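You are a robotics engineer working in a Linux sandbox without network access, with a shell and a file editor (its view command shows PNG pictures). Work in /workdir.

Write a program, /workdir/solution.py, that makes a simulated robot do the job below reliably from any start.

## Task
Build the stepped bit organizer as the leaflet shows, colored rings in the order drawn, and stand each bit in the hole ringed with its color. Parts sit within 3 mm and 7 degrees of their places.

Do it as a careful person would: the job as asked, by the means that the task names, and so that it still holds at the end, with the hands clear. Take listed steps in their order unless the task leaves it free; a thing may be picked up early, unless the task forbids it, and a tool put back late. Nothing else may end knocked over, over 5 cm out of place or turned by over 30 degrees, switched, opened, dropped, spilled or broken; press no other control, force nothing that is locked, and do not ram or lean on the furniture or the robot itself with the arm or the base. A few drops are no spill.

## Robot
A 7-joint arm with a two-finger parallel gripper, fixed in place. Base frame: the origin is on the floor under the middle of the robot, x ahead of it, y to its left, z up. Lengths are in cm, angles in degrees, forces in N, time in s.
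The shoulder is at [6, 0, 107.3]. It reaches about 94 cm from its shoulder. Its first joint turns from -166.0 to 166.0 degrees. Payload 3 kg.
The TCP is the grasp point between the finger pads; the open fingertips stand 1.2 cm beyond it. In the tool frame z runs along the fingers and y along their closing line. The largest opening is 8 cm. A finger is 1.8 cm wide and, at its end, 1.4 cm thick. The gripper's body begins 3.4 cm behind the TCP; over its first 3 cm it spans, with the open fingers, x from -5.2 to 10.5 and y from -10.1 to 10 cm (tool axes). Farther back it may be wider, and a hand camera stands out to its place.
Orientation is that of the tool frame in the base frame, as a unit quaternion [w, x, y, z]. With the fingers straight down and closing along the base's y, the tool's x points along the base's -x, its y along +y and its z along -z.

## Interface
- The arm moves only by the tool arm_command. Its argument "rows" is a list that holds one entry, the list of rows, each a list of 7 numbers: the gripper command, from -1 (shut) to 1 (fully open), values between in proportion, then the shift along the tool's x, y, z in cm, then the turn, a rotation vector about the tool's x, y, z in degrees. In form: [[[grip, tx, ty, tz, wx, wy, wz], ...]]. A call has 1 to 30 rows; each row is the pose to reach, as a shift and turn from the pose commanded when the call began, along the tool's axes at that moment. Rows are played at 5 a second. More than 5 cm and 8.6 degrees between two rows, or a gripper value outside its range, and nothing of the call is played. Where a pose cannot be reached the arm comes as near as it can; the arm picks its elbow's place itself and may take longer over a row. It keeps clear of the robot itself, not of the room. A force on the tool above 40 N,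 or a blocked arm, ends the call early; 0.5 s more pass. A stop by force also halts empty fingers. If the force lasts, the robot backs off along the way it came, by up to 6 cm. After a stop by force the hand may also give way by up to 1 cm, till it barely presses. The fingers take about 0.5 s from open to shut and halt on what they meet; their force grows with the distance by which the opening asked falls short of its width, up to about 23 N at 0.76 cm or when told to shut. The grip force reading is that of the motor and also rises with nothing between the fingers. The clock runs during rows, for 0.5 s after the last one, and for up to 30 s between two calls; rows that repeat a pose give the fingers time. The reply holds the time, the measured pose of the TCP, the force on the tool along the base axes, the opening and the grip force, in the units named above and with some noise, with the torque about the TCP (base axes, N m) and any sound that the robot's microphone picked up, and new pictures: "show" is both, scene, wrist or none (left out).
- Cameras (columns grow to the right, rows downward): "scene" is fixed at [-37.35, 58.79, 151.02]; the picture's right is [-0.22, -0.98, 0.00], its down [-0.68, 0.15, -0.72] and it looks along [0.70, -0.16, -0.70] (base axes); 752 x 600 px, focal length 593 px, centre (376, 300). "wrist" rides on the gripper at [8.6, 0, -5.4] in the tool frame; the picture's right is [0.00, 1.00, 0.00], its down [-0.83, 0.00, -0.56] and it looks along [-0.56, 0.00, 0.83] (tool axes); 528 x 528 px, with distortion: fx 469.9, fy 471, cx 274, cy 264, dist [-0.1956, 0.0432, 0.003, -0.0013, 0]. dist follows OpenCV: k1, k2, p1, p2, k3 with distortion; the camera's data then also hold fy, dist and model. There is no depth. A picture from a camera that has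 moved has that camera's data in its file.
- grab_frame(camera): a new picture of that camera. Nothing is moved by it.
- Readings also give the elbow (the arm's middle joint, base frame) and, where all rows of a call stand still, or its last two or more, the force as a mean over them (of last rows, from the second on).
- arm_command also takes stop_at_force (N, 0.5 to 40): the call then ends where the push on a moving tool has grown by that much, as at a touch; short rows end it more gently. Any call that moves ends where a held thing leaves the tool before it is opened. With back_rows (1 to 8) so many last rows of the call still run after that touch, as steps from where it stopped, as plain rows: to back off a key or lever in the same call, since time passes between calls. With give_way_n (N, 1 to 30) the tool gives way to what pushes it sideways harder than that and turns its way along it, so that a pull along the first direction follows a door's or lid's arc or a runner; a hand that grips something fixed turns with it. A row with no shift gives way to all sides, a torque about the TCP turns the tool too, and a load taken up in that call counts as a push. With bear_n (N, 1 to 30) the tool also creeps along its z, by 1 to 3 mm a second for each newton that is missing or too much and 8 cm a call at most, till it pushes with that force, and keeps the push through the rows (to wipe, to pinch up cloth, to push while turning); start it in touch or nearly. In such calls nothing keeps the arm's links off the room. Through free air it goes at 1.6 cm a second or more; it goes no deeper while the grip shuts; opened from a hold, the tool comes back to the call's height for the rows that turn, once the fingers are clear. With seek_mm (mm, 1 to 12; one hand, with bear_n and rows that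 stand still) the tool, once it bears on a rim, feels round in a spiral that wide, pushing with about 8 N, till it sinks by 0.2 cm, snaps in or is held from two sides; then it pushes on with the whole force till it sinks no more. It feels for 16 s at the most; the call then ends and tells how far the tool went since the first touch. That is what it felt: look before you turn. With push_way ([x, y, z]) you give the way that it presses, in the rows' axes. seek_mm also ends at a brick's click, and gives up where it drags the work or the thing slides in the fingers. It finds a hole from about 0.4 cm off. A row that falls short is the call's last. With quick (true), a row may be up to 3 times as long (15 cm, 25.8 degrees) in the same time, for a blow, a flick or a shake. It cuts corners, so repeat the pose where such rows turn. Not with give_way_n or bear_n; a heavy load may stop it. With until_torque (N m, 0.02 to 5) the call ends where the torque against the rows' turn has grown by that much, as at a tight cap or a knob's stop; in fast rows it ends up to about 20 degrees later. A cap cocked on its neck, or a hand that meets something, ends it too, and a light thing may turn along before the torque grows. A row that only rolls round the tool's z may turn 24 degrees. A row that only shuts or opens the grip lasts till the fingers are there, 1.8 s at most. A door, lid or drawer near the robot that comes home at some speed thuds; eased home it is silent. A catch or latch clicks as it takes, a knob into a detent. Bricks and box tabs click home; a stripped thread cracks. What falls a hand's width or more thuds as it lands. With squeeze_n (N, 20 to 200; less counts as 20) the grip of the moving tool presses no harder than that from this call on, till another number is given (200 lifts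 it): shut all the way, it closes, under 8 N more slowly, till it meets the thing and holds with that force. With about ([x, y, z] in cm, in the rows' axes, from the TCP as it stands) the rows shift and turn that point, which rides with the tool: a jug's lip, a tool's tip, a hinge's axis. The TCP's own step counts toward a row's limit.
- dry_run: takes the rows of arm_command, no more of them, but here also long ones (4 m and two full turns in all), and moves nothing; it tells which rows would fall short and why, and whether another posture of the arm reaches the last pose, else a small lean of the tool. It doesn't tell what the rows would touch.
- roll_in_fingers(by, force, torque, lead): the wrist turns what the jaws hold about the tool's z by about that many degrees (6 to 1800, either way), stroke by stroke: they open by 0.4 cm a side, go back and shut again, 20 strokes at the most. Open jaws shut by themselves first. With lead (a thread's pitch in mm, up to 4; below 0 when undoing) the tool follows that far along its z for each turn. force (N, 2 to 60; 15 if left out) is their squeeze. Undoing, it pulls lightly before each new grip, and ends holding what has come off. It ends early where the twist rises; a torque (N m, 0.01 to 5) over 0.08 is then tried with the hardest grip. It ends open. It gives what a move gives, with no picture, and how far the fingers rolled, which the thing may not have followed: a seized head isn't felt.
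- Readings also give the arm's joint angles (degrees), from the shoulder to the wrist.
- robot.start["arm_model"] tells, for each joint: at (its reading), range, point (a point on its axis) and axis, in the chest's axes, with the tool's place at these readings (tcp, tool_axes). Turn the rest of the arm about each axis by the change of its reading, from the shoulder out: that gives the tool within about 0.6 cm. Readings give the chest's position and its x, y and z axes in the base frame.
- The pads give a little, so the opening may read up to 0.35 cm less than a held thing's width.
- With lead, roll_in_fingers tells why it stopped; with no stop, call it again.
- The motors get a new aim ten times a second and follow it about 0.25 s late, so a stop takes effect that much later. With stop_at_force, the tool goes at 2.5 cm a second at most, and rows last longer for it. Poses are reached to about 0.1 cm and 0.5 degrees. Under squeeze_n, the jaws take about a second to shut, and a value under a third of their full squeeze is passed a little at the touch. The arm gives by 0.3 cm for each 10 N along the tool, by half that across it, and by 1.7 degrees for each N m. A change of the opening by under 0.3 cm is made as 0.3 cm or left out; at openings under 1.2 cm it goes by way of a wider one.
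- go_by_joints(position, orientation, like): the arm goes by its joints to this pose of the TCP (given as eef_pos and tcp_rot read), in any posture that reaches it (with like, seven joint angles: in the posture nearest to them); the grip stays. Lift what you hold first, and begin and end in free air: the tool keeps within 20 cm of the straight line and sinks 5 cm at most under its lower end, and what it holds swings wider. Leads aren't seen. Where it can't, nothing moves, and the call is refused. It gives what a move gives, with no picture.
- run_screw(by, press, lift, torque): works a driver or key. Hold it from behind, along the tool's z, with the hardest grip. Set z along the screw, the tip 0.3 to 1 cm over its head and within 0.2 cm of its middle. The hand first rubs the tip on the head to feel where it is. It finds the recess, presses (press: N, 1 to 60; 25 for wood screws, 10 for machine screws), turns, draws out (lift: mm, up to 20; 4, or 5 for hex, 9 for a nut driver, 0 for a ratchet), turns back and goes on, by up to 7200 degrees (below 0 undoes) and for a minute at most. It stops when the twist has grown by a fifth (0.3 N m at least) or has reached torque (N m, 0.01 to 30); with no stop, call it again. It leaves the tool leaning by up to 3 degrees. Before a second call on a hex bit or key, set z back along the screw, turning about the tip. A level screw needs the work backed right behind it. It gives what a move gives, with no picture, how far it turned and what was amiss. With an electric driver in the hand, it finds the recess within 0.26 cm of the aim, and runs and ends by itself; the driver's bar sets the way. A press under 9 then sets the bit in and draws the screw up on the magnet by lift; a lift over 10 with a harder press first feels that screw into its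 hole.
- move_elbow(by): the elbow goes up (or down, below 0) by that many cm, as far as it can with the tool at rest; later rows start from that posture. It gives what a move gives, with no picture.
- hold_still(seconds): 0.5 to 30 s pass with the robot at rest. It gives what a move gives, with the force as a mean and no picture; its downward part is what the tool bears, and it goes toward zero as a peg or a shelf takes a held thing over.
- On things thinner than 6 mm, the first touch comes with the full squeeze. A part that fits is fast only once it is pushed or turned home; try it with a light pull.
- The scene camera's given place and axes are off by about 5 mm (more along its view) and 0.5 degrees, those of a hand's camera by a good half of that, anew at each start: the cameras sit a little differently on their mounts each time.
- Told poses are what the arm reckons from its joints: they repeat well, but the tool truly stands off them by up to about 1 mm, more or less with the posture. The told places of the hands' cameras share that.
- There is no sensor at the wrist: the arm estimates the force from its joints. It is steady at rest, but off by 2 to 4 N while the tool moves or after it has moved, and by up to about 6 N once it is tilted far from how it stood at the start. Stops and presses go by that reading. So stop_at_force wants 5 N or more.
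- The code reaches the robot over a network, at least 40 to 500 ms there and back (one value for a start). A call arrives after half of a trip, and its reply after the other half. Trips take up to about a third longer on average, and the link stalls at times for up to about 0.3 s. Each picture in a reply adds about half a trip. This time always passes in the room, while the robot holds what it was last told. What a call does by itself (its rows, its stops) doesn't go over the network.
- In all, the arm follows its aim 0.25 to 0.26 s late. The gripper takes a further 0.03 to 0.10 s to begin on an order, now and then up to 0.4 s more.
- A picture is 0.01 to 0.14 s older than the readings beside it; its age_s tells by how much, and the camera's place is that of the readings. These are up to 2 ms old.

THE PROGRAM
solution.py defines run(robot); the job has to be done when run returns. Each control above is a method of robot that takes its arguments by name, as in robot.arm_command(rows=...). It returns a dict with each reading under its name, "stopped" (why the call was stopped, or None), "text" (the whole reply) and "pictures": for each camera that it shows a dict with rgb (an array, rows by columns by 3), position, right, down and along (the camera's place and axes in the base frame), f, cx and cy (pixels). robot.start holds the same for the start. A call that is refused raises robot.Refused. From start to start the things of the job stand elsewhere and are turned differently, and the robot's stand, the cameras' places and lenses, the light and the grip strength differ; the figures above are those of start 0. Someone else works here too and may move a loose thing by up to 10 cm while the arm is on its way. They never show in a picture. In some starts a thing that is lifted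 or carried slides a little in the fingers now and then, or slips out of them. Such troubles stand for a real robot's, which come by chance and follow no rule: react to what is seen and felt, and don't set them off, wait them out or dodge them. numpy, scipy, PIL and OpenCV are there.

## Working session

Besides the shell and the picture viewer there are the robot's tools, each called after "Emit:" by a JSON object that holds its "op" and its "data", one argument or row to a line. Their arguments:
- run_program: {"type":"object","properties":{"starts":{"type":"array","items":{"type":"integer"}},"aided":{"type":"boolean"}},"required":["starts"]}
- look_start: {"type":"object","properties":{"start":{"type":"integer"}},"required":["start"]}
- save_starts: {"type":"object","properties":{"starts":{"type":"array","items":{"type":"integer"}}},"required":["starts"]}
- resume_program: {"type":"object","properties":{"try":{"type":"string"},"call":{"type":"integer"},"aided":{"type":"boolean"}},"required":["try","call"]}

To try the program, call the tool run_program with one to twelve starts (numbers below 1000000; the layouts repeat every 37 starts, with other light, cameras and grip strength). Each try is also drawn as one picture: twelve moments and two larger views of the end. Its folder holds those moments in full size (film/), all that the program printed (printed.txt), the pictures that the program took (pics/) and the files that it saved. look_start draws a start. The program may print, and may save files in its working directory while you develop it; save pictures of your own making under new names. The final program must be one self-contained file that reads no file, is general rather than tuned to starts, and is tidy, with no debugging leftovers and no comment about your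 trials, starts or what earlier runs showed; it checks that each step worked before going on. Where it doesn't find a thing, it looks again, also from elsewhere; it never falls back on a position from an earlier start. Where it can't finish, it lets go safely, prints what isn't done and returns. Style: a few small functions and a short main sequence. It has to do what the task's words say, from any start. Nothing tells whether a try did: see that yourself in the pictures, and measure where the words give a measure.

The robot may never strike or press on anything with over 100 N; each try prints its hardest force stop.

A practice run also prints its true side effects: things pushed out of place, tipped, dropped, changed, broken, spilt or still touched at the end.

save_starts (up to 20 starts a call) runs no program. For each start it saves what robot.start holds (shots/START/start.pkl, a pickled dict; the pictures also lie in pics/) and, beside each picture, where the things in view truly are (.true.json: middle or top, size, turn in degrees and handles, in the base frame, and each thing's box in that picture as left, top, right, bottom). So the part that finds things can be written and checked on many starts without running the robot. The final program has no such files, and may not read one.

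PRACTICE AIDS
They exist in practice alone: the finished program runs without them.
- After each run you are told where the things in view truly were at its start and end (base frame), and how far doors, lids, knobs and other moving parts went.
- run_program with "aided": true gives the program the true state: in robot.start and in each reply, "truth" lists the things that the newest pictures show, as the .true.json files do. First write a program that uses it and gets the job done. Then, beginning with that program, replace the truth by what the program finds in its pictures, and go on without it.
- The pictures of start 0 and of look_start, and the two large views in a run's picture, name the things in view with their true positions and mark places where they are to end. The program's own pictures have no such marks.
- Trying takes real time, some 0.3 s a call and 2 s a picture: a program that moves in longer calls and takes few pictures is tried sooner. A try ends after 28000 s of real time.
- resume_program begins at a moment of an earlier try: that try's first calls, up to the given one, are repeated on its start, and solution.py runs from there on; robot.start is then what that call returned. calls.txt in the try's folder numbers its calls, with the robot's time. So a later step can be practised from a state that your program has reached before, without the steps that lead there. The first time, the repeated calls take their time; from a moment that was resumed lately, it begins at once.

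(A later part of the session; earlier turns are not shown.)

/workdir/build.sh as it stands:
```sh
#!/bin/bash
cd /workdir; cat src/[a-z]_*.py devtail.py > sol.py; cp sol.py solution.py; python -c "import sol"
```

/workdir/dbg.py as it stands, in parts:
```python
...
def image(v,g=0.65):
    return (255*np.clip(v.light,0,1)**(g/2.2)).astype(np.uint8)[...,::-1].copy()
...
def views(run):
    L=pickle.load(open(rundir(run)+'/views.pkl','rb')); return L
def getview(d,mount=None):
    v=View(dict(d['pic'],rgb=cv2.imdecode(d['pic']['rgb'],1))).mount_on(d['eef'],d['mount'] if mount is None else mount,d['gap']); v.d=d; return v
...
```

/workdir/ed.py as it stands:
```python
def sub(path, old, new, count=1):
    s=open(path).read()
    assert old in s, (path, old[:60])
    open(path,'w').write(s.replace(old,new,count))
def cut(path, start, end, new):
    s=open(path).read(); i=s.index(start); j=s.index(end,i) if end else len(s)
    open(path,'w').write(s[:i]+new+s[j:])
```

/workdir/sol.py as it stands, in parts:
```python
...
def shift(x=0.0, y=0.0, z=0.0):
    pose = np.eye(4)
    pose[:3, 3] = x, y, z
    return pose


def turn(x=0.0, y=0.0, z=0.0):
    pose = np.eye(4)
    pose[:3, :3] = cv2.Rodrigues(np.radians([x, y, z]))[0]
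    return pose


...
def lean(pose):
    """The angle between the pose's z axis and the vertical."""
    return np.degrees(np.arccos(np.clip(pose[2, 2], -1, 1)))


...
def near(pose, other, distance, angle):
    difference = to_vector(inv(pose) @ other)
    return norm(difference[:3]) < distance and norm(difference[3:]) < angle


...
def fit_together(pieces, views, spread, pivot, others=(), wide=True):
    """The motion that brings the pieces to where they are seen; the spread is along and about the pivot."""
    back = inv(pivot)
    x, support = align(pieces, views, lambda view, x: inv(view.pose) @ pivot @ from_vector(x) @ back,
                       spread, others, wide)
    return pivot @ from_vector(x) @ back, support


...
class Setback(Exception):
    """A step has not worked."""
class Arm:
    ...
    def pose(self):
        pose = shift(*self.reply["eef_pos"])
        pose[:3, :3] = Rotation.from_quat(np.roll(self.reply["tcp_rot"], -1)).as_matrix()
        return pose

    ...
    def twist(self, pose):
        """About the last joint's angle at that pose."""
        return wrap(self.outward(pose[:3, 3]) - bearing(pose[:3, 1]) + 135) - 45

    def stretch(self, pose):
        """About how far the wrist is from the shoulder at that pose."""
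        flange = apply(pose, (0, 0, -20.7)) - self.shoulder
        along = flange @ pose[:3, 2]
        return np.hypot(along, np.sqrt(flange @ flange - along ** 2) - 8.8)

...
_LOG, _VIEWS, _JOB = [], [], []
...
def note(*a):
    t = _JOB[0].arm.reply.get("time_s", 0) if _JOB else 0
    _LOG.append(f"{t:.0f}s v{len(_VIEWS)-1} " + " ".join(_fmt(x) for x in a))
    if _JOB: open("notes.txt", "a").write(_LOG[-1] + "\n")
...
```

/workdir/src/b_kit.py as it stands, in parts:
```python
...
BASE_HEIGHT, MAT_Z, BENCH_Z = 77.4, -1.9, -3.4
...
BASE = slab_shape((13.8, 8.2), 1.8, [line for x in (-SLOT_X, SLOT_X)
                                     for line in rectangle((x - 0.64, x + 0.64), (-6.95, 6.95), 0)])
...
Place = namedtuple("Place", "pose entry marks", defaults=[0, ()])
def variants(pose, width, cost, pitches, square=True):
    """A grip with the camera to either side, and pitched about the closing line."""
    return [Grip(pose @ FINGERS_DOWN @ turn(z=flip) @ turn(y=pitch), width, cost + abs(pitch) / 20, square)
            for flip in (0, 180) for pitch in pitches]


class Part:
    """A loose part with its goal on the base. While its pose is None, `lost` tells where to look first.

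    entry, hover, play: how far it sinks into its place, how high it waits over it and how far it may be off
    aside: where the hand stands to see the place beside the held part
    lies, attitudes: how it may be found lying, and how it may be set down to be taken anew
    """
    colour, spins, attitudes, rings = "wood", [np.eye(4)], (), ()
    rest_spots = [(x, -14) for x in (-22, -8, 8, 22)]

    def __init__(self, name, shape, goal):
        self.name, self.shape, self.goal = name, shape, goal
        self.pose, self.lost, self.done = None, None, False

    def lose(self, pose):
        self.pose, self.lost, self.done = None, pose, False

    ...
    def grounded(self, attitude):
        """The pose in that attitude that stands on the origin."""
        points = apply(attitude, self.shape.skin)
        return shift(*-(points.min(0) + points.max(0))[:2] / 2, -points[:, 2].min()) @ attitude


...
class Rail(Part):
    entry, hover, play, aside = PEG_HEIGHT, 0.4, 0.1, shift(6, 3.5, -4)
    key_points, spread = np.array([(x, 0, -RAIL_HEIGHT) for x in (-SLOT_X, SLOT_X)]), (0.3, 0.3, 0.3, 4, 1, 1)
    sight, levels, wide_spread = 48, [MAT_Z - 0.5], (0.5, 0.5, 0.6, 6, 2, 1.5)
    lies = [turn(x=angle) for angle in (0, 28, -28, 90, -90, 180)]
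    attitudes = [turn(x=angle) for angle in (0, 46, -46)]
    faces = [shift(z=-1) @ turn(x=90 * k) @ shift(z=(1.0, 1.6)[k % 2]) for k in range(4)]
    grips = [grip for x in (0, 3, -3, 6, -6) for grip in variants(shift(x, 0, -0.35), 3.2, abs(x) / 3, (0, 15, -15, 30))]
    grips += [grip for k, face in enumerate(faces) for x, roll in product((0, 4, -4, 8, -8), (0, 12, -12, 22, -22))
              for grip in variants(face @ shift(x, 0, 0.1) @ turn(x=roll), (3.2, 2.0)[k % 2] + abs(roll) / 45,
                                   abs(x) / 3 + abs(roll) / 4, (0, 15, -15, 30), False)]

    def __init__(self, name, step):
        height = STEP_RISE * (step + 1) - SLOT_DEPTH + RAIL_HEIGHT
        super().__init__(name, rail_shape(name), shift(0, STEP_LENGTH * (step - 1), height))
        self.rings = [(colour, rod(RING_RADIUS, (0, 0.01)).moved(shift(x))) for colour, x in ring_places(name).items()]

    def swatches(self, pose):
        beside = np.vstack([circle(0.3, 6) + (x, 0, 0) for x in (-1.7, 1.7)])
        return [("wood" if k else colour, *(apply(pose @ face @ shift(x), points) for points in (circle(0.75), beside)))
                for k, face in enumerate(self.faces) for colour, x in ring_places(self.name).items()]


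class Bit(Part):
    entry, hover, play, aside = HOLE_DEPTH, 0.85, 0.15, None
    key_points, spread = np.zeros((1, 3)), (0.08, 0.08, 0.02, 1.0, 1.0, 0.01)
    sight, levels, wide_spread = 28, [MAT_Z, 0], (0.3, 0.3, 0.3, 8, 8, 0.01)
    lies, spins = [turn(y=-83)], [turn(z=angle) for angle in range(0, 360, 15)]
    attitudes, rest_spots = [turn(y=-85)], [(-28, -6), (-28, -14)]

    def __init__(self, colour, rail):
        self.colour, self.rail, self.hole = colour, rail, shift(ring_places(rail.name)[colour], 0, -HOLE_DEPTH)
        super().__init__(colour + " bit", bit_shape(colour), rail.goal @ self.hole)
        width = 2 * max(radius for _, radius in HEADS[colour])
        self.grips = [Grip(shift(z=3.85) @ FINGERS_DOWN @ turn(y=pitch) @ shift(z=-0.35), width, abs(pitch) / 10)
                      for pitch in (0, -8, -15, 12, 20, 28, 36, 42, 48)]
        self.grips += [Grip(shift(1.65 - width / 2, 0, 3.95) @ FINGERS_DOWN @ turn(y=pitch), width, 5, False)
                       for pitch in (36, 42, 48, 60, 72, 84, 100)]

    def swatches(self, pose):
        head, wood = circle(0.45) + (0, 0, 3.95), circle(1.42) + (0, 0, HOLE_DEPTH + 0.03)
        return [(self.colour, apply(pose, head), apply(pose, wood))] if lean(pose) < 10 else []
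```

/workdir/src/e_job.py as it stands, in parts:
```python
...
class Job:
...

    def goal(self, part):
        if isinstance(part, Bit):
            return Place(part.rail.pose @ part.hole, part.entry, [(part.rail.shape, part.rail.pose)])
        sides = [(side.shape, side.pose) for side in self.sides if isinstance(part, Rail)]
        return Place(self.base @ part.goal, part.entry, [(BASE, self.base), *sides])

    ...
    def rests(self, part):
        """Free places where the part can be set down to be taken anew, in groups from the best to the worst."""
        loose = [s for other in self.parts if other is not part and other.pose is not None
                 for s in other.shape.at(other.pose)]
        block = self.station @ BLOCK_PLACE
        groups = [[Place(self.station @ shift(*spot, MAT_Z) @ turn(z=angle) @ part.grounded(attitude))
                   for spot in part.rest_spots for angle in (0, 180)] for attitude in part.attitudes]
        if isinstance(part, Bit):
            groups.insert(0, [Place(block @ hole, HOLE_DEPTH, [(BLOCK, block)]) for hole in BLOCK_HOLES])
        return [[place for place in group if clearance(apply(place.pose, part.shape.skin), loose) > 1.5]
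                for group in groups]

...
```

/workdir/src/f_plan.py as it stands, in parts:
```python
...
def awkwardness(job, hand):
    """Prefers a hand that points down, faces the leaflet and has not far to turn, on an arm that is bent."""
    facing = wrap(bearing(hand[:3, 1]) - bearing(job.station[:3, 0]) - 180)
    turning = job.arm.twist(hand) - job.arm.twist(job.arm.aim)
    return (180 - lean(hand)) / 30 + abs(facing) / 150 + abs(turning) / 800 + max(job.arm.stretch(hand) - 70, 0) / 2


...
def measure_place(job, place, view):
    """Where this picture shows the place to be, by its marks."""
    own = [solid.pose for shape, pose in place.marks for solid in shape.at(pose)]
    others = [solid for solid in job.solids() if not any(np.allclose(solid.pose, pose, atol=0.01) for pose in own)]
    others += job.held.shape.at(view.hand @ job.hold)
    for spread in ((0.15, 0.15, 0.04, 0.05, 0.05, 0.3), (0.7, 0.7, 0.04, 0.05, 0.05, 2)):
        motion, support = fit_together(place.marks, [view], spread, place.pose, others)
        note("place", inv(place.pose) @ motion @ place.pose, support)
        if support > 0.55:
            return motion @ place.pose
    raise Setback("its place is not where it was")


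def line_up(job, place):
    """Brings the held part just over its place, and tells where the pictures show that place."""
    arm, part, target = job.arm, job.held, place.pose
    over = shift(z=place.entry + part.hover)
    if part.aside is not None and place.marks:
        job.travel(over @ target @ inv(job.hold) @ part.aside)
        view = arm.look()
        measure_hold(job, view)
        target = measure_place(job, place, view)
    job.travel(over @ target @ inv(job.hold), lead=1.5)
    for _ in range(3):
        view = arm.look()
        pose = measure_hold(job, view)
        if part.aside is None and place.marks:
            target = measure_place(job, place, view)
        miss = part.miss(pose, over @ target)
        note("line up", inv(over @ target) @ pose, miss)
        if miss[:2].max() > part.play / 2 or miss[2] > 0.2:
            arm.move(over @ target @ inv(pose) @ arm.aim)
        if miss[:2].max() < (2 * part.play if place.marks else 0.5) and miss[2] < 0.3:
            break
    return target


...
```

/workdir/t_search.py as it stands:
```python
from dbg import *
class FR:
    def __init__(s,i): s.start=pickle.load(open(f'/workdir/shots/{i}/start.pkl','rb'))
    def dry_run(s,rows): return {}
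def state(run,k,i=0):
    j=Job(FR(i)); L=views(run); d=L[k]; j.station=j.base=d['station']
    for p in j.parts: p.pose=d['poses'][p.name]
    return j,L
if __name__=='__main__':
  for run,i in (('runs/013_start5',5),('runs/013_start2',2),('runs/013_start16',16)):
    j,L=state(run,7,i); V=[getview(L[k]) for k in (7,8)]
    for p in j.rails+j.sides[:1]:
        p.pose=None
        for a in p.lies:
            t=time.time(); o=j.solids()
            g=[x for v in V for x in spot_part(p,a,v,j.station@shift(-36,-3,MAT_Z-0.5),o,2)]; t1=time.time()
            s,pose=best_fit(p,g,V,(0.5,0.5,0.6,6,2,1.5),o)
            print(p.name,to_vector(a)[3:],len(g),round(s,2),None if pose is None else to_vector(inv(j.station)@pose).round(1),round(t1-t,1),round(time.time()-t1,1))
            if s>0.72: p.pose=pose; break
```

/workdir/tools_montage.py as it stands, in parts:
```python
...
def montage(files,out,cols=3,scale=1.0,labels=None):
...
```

```bash
cd /workdir; grep -n "SETBACK\|locate .* bit" runs/018_start25/notes.txt | cut -c1-150 | awk 'NR<=60'; cat runs/018_start25/printed.txt | tail -30 | cut -c1-200
```

```text
20:84s v10 SETBACK install left side dropped on purpose [ -20.49   -8.39   12.99 -119.87  119.93  -14.67]
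103:369s v53 SETBACK install white bit dropped on purpose [  24.9    -0.54    9.99  124.77 -124.71    6.99]
104:381s v56 locate white bit 0.50 None
105:394s v58 locate white bit 0.50 None
106:407s v60 locate white bit 0.50 None
107:422s v62 locate white bit 0.50 None
108:436s v64 locate white bit 0.50 None
109:449s v66 locate white bit 0.50 None
110:463s v68 locate white bit 0.50 None
111:463s v68 SETBACK install white bit it is not found [-46.16   6.48  16.77 177.98 -21.16   7.01]
126:529s v76 SETBACK install teal bit dropped on purpose [  28.42   -4.07   11.91  124.31 -124.7     7.18]
127:541s v79 locate teal bit 0.57 [ 29.74  -4.85   0.64 -57.32 -74.62 -59.01]
128:541s v79 SETBACK install teal bit no grip reaches it [  29.03   -9.15   17.22  132.07 -113.9     9.62]
132:565s v82 SETBACK install brown bit dropped on purpose [  30.93    5.98    9.9   124.41 -124.35    7.47]
133:577s v85 locate brown bit 0.50 None
134:591s v87 locate brown bit 0.50 None
135:604s v89 locate brown bit 0.50 None
136:618s v91 locate brown bit 0.50 None
137:630s v93 locate brown bit 0.50 None
138:643s v95 locate brown bit 0.50 None
139:657s v97 locate brown bit 0.50 None
140:657s v97 SETBACK install brown bit it is not found [-46.15   6.51  16.82 178.09 -21.17   6.95]
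144:686s v100 SETBACK install black bit dropped on purpose [  15.92  -14.04   11.89  124.26 -124.65    7.41]
145:697s v103 locate black bit 0.50 None
146:711s v105 locate black bit 0.50 None
147:725s v107 locate black bit 0.50 None
148:739s v109 locate black bit 0.50 None
149:756s v111 locate black bit 0.50 None
150:774s v113 locate black bit 0.50 None
151:788s v115 locate black bit 0.50 None
152:788s v115 SETBACK install black bit it is not found [-46.09   6.51  16.84 177.98 -21.16   7.01]
189:919s v133 SETBACK install green bit dropped on purpose [  24.93   -8.46   10.93  124.52 -125.01    7.15]
190:931s v136 locate green bit 0.64 [ 25.06 -10.14   0.73 -62.55 -72.79 -63.17]
191:931s v136 SETBACK install green bit no grip reaches it [  25.61  -13.53   17.22  132.7  -112.89    9.91]
193:941s v138 SETBACK install orange bit it is not where it was [  24.98    4.97    8.18 -127.16  127.19   -0.1 ]
194:952s v141 locate orange bit 0.80 [24.98  5.02 -1.38 -2.59 -1.35  0.  ]
220:1037s v153 SETBACK install grey bit dropped on purpose [  35.41   -5.56   12.9   124.37 -124.54    7.41]
221:1049s v156 locate grey bit 0.50 None
222:1063s v158 locate grey bit 0.50 None
223:1078s v160 locate grey bit 0.50 None
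224:1092s v162 locate grey bit 0.50 None
225:1105s v164 locate grey bit 0.50 None
226:1119s v166 locate grey bit 0.50 None
227:1133s v168 locate grey bit 0.50 None
228:1133s v168 SETBACK install grey bit it is not found [-46.13   6.46  16.82 178.2  -21.18   6.88]
229:1153s v171 locate white bit 0.50 None
230:1168s v173 locate white bit 0.50 None
231:1181s v175 locate white bit 0.50 None
232:1196s v177 locate white bit 0.50 None
233:1211s v179 locate white bit 0.50 None
234:1224s v181 locate white bit 0.50 None
235:1237s v183 locate white bit 0.50 None
236:1237s v183 SETBACK install white bit it is not found [-46.13   6.53  16.89 177.9  -21.55   6.84]
237:1254s v186 locate white bit 0.50 None
238:1268s v188 locate white bit 0.50 None
239:1281s v190 locate white bit 0.50 None
240:1295s v192 locate white bit 0.50 None
241:1309s v194 locate white bit 0.50 None
242:1322s v196 locate white bit 0.50 None
243:1335s v198 locate white bit 0.50 None
install green bit: dropped on purpose
install green bit: no grip reaches it
install orange bit: it is not where it was
install grey bit: dropped on purpose
install grey bit: it is not found
install white bit: it is not found
install white bit: it is not found
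install teal bit: no grip reaches it
install teal bit: no grip reaches it
install brown bit: it is not found
install brown bit: it is not found
install black bit: it is not found
install black bit: it is not found
install green bit: no grip reaches it
install green bit: no grip reaches it
install grey bit: it is not found
install grey bit: it is not found
install white bit: it is not found
install white bit: it is not found
install teal bit: no grip reaches it
install teal bit: no grip reaches it
install brown bit: it is not found
install brown bit: it is not found
install black bit: it is not found
install black bit: it is not found
install green bit: no grip reaches it
install green bit: no grip reaches it
install grey bit: it is not found
install grey bit: it is not found
not done: ['white bit', 'teal bit', 'brown bit', 'black bit', 'green bit', 'grey bit']
```

View /workdir/runs/018_start25/film.png

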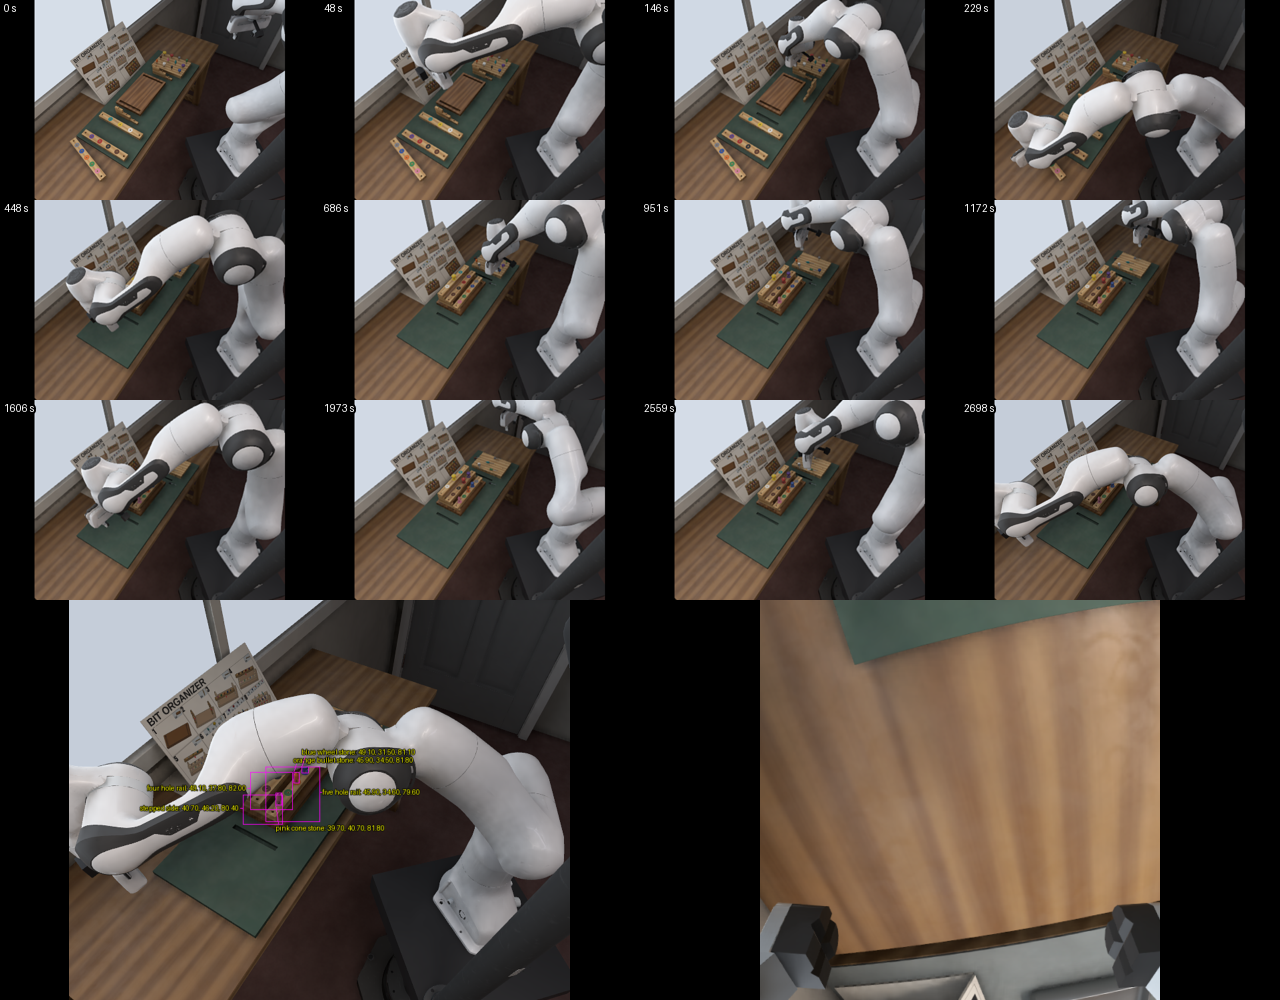

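```bash
cd /workdir; ./build.sh; cat > tmp/a.py <<'E'
import sys; sys.path.insert(0,'/workdir')
from t_search import *
L=views('runs/018_start25')
idx=[55,56,78,79,84,85,102,103,135,136,155,156]
montage([image(getview(L[i])) for i in idx],'/workdir/tmp/m.png',4,0.75,labels=idx)
E
python tmp/a.py
```

```text
(no output)
```

View /workdir/tmp/m.png

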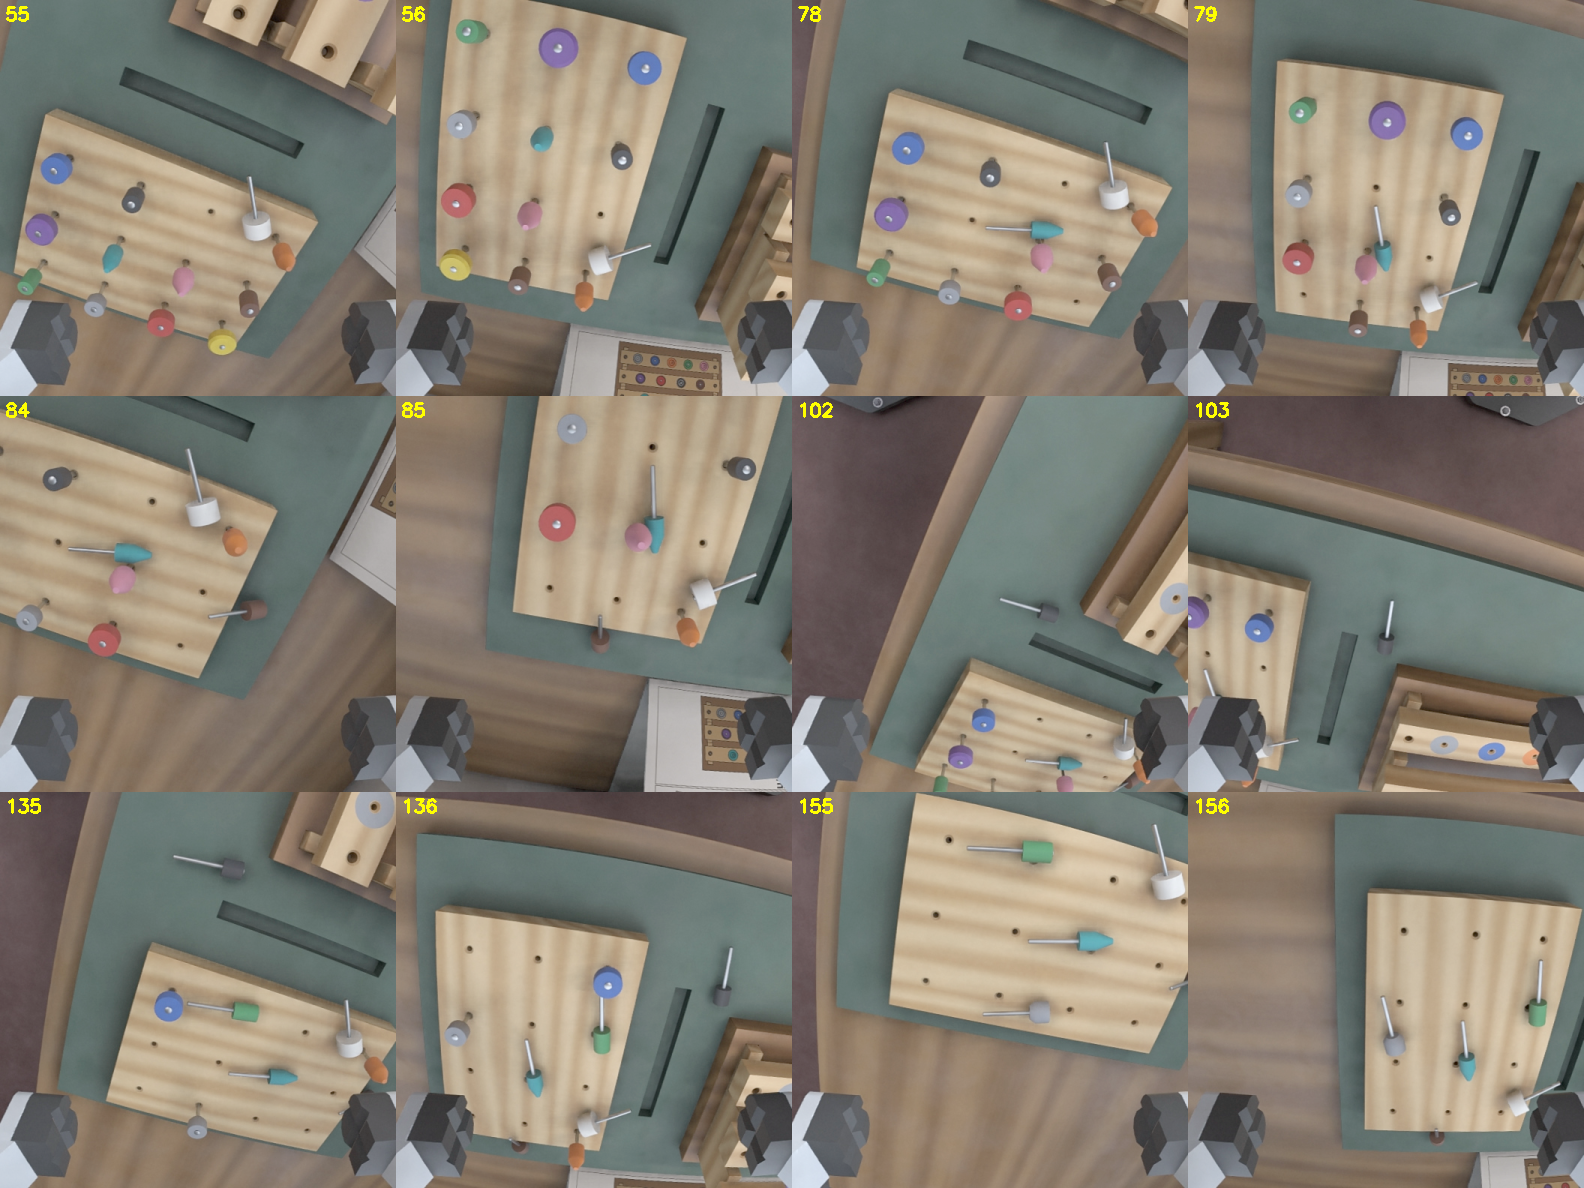

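```bash
cd /workdir; python - <<'E'
from ed import *
sub('src/e_job.py','''        sides = [(side.shape, side.pose) for side in self.sides if isinstance(part, Rail)]
        return Place(self.base @ part.goal, part.entry, [(BASE, self.base), *sides])''',
'''        return Place(self.base @ part.goal, part.entry, self.frame())''')
sub('src/e_job.py','''    def goal(self, part):''','''    def frame(self):
        """The base and the sides and rails that are built on it, each as its shape and pose."""
        return [(BASE, self.base)] + [(part.shape, part.pose) for part in self.sides + self.rails if part.done]

    def goal(self, part):''')
sub('src/e_job.py','''Place(self.station @ shift(*spot, MAT_Z) @ turn(z=angle) @ part.grounded(attitude))''','''Place(self.station @ spot @ turn(z=angle) @ part.grounded(attitude))''')
sub('src/b_kit.py','''    rest_spots = [(x, -14) for x in (-22, -8, 8, 22)]''','''    rest_spots = [shift(x, -14, MAT_Z) for x in (-22, -8, 8, 22)] + [shift(-34, -5, MAT_Z) @ turn(z=90)]''')
sub('src/b_kit.py','''[(-28, -6), (-28, -14)]''','''[shift(-28, y, MAT_Z) for y in (-6, -14)]''')
sub('src/b_kit.py','''                                   abs(x) / 3 + abs(roll) / 4, (0, 15, -15, 30), False)]
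''','''                                   abs(x) / 3 + abs(roll) / 4, (0, 15, -15, 30), False)]
    grips += [grip for x in (0, 2, -2) for grip in variants(shift(x, 0, 0.87), 3.2, 8 + abs(x), [0], False)]
''')
sub('src/f_plan.py','''    """Prefers a hand that points down, faces the leaflet and has not far to turn, on an arm that is bent."""''','''    """Prefers a hand that points down, faces the leaflet and has not far to go, on an arm that is bent."""''')
sub('src/f_plan.py','''    turning = job.arm.twist(hand) - job.arm.twist(job.arm.aim)
    return (180 - lean(hand)) / 30 + abs(facing) / 150 + abs(turning) / 800 + max(job.arm.stretch(hand) - 70, 0) / 2''',
'''    way = abs(job.arm.twist(hand) - job.arm.twist(job.arm.aim)) / 800 + norm((hand - job.arm.aim)[:3, 3]) / 50
    return (180 - lean(hand)) / 30 + abs(facing) / 150 + way + max(job.arm.stretch(hand) - 70, 0) / 2''')
sub('src/f_plan.py','support > 0.55','support > 0.45')
E
./build.sh; python t_rails.py | grep -E "^(8|28|13|14) "; python - <<'E'
import sys; sys.path.insert(0,'/workdir')
from t_search import *
# support of the place check with the built rails as marks
for run,st,ks in (('runs/018_start0',0,(21,27,33,39,50)),('runs/018_start25',25,None),('runs/014_start3',3,None)):
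    L=views(run)
    if ks is None: ks=[int(l.split()[1][1:]) for l in open(run+'/notes.txt') if ' place ' in l][:5]
    for k in ks:
        j,L=state(run,k,st); v=getview(L[k]); j.held=[p for p in j.parts if p.name==L[k]['held']][0]; j.hold=L[k]['hold']
        for p in j.sides+j.rails: p.done=p.pose is not None and near(p.pose,j.base@p.goal,0.5,2)
        pl=j.goal(j.held); sol._LOG.clear()
        try: measure_place(j,pl,v)
        except Setback: pass
        print(run,k,j.held.name,sol._LOG)
E
```

```text
8 (-34.3,4,0.1,90,t0) (-42.6,-4,-1.4,-89,t0)R c8.0 ?
13 (-30.5,-3,0.1,90,t0) (-43.2,4,-1.4,-85,t0) c0.8 o3.4 ?
14 (-30.4,-3,0.1,90,t0) (-43.2,-2,-1.4,90,t0) c2.8 o3.4 ?
28 (-30.5,-3,0.1,90,t0) (-42.1,-1,-1.4,92,t0)R c8.0 ?
runs/018_start0 21 right side ['0s v-1 place [-0.01 -0.01  0.01  0.    0.   -0.01] 0.86']
runs/018_start0 27 left side ['0s v-1 place [-0.03 -0.02  0.01 -0.   -0.    0.01] 0.86']
runs/018_start0 33 five hole rail ['0s v-1 place [-0.04  0.03  0.03 -0.01  0.   -0.1 ] 0.50']
runs/018_start0 39 four hole rail ['0s v-1 place [-0.01 -0.01  0.06 -0.01 -0.   -0.02] 0.65']
runs/018_start0 50 four hole rail ['0s v-1 place [ 0.02 -0.01  0.06 -0.   -0.01 -0.01] 0.73']
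runs/018_start25 21 right side ['0s v-1 place [-0.04  0.01  0.01  0.01  0.01 -0.05] 0.93']
runs/018_start25 27 left side ['0s v-1 place [-0.05 -0.    0.   -0.   -0.   -0.03] 0.96']
runs/018_start25 30 left side ['0s v-1 place [-0.02 -0.29 -0.    0.   -0.    0.28] 0.95']
runs/018_start25 36 five hole rail ['0s v-1 place [ 0.03 -0.2  -0.02 -0.01  0.01  0.24] 0.55']
runs/018_start25 42 four hole rail ['0s v-1 place [-0.03 -0.01 -0.01  0.    0.   -0.05] 0.66']
runs/014_start3 11 left side ['0s v-1 place [ 0.  0.  0. -0. -0. -0.] 0.94']
runs/014_start3 27 right side ['0s v-1 place [-0.01  0.    0.01  0.    0.01  0.02] 0.94']
runs/014_start3 33 five hole rail ['0s v-1 place [ 0.02  0.07  0.   -0.01 -0.01  0.2 ] 0.62']
runs/014_start3 39 four hole rail ['0s v-1 place [ 0.07  0.1  -0.01 -0.01  0.    0.15] 0.66']
runs/014_start3 45 three hole rail ['0s v-1 place [ 0.04  0.09 -0.02 -0.02  0.    0.07] 0.71']
```

```bash
cd /workdir; python - <<'E'
from ed import *
cut('src/f_plan.py','''    for spread in ((0.15, 0.15, 0.04''','''def line_up''','''    motion, support = fit_together(place.marks, [view], (0.15, 0.15, 0.04, 0.05, 0.05, 0.3), place.pose, others)
    if support < 0.8:
        shifted, better = fit_together(place.marks, [view], (0.7, 0.7, 0.04, 0.05, 0.05, 2), place.pose, others)
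        if better > support + 0.1:
            motion, support = shifted, better
    note("place", inv(place.pose) @ motion @ place.pose, support)
    if support < 0.35:
        raise Setback("its place is not where it was")
    return motion @ place.pose


''')
E
./build.sh
```

```text
(no output)
```

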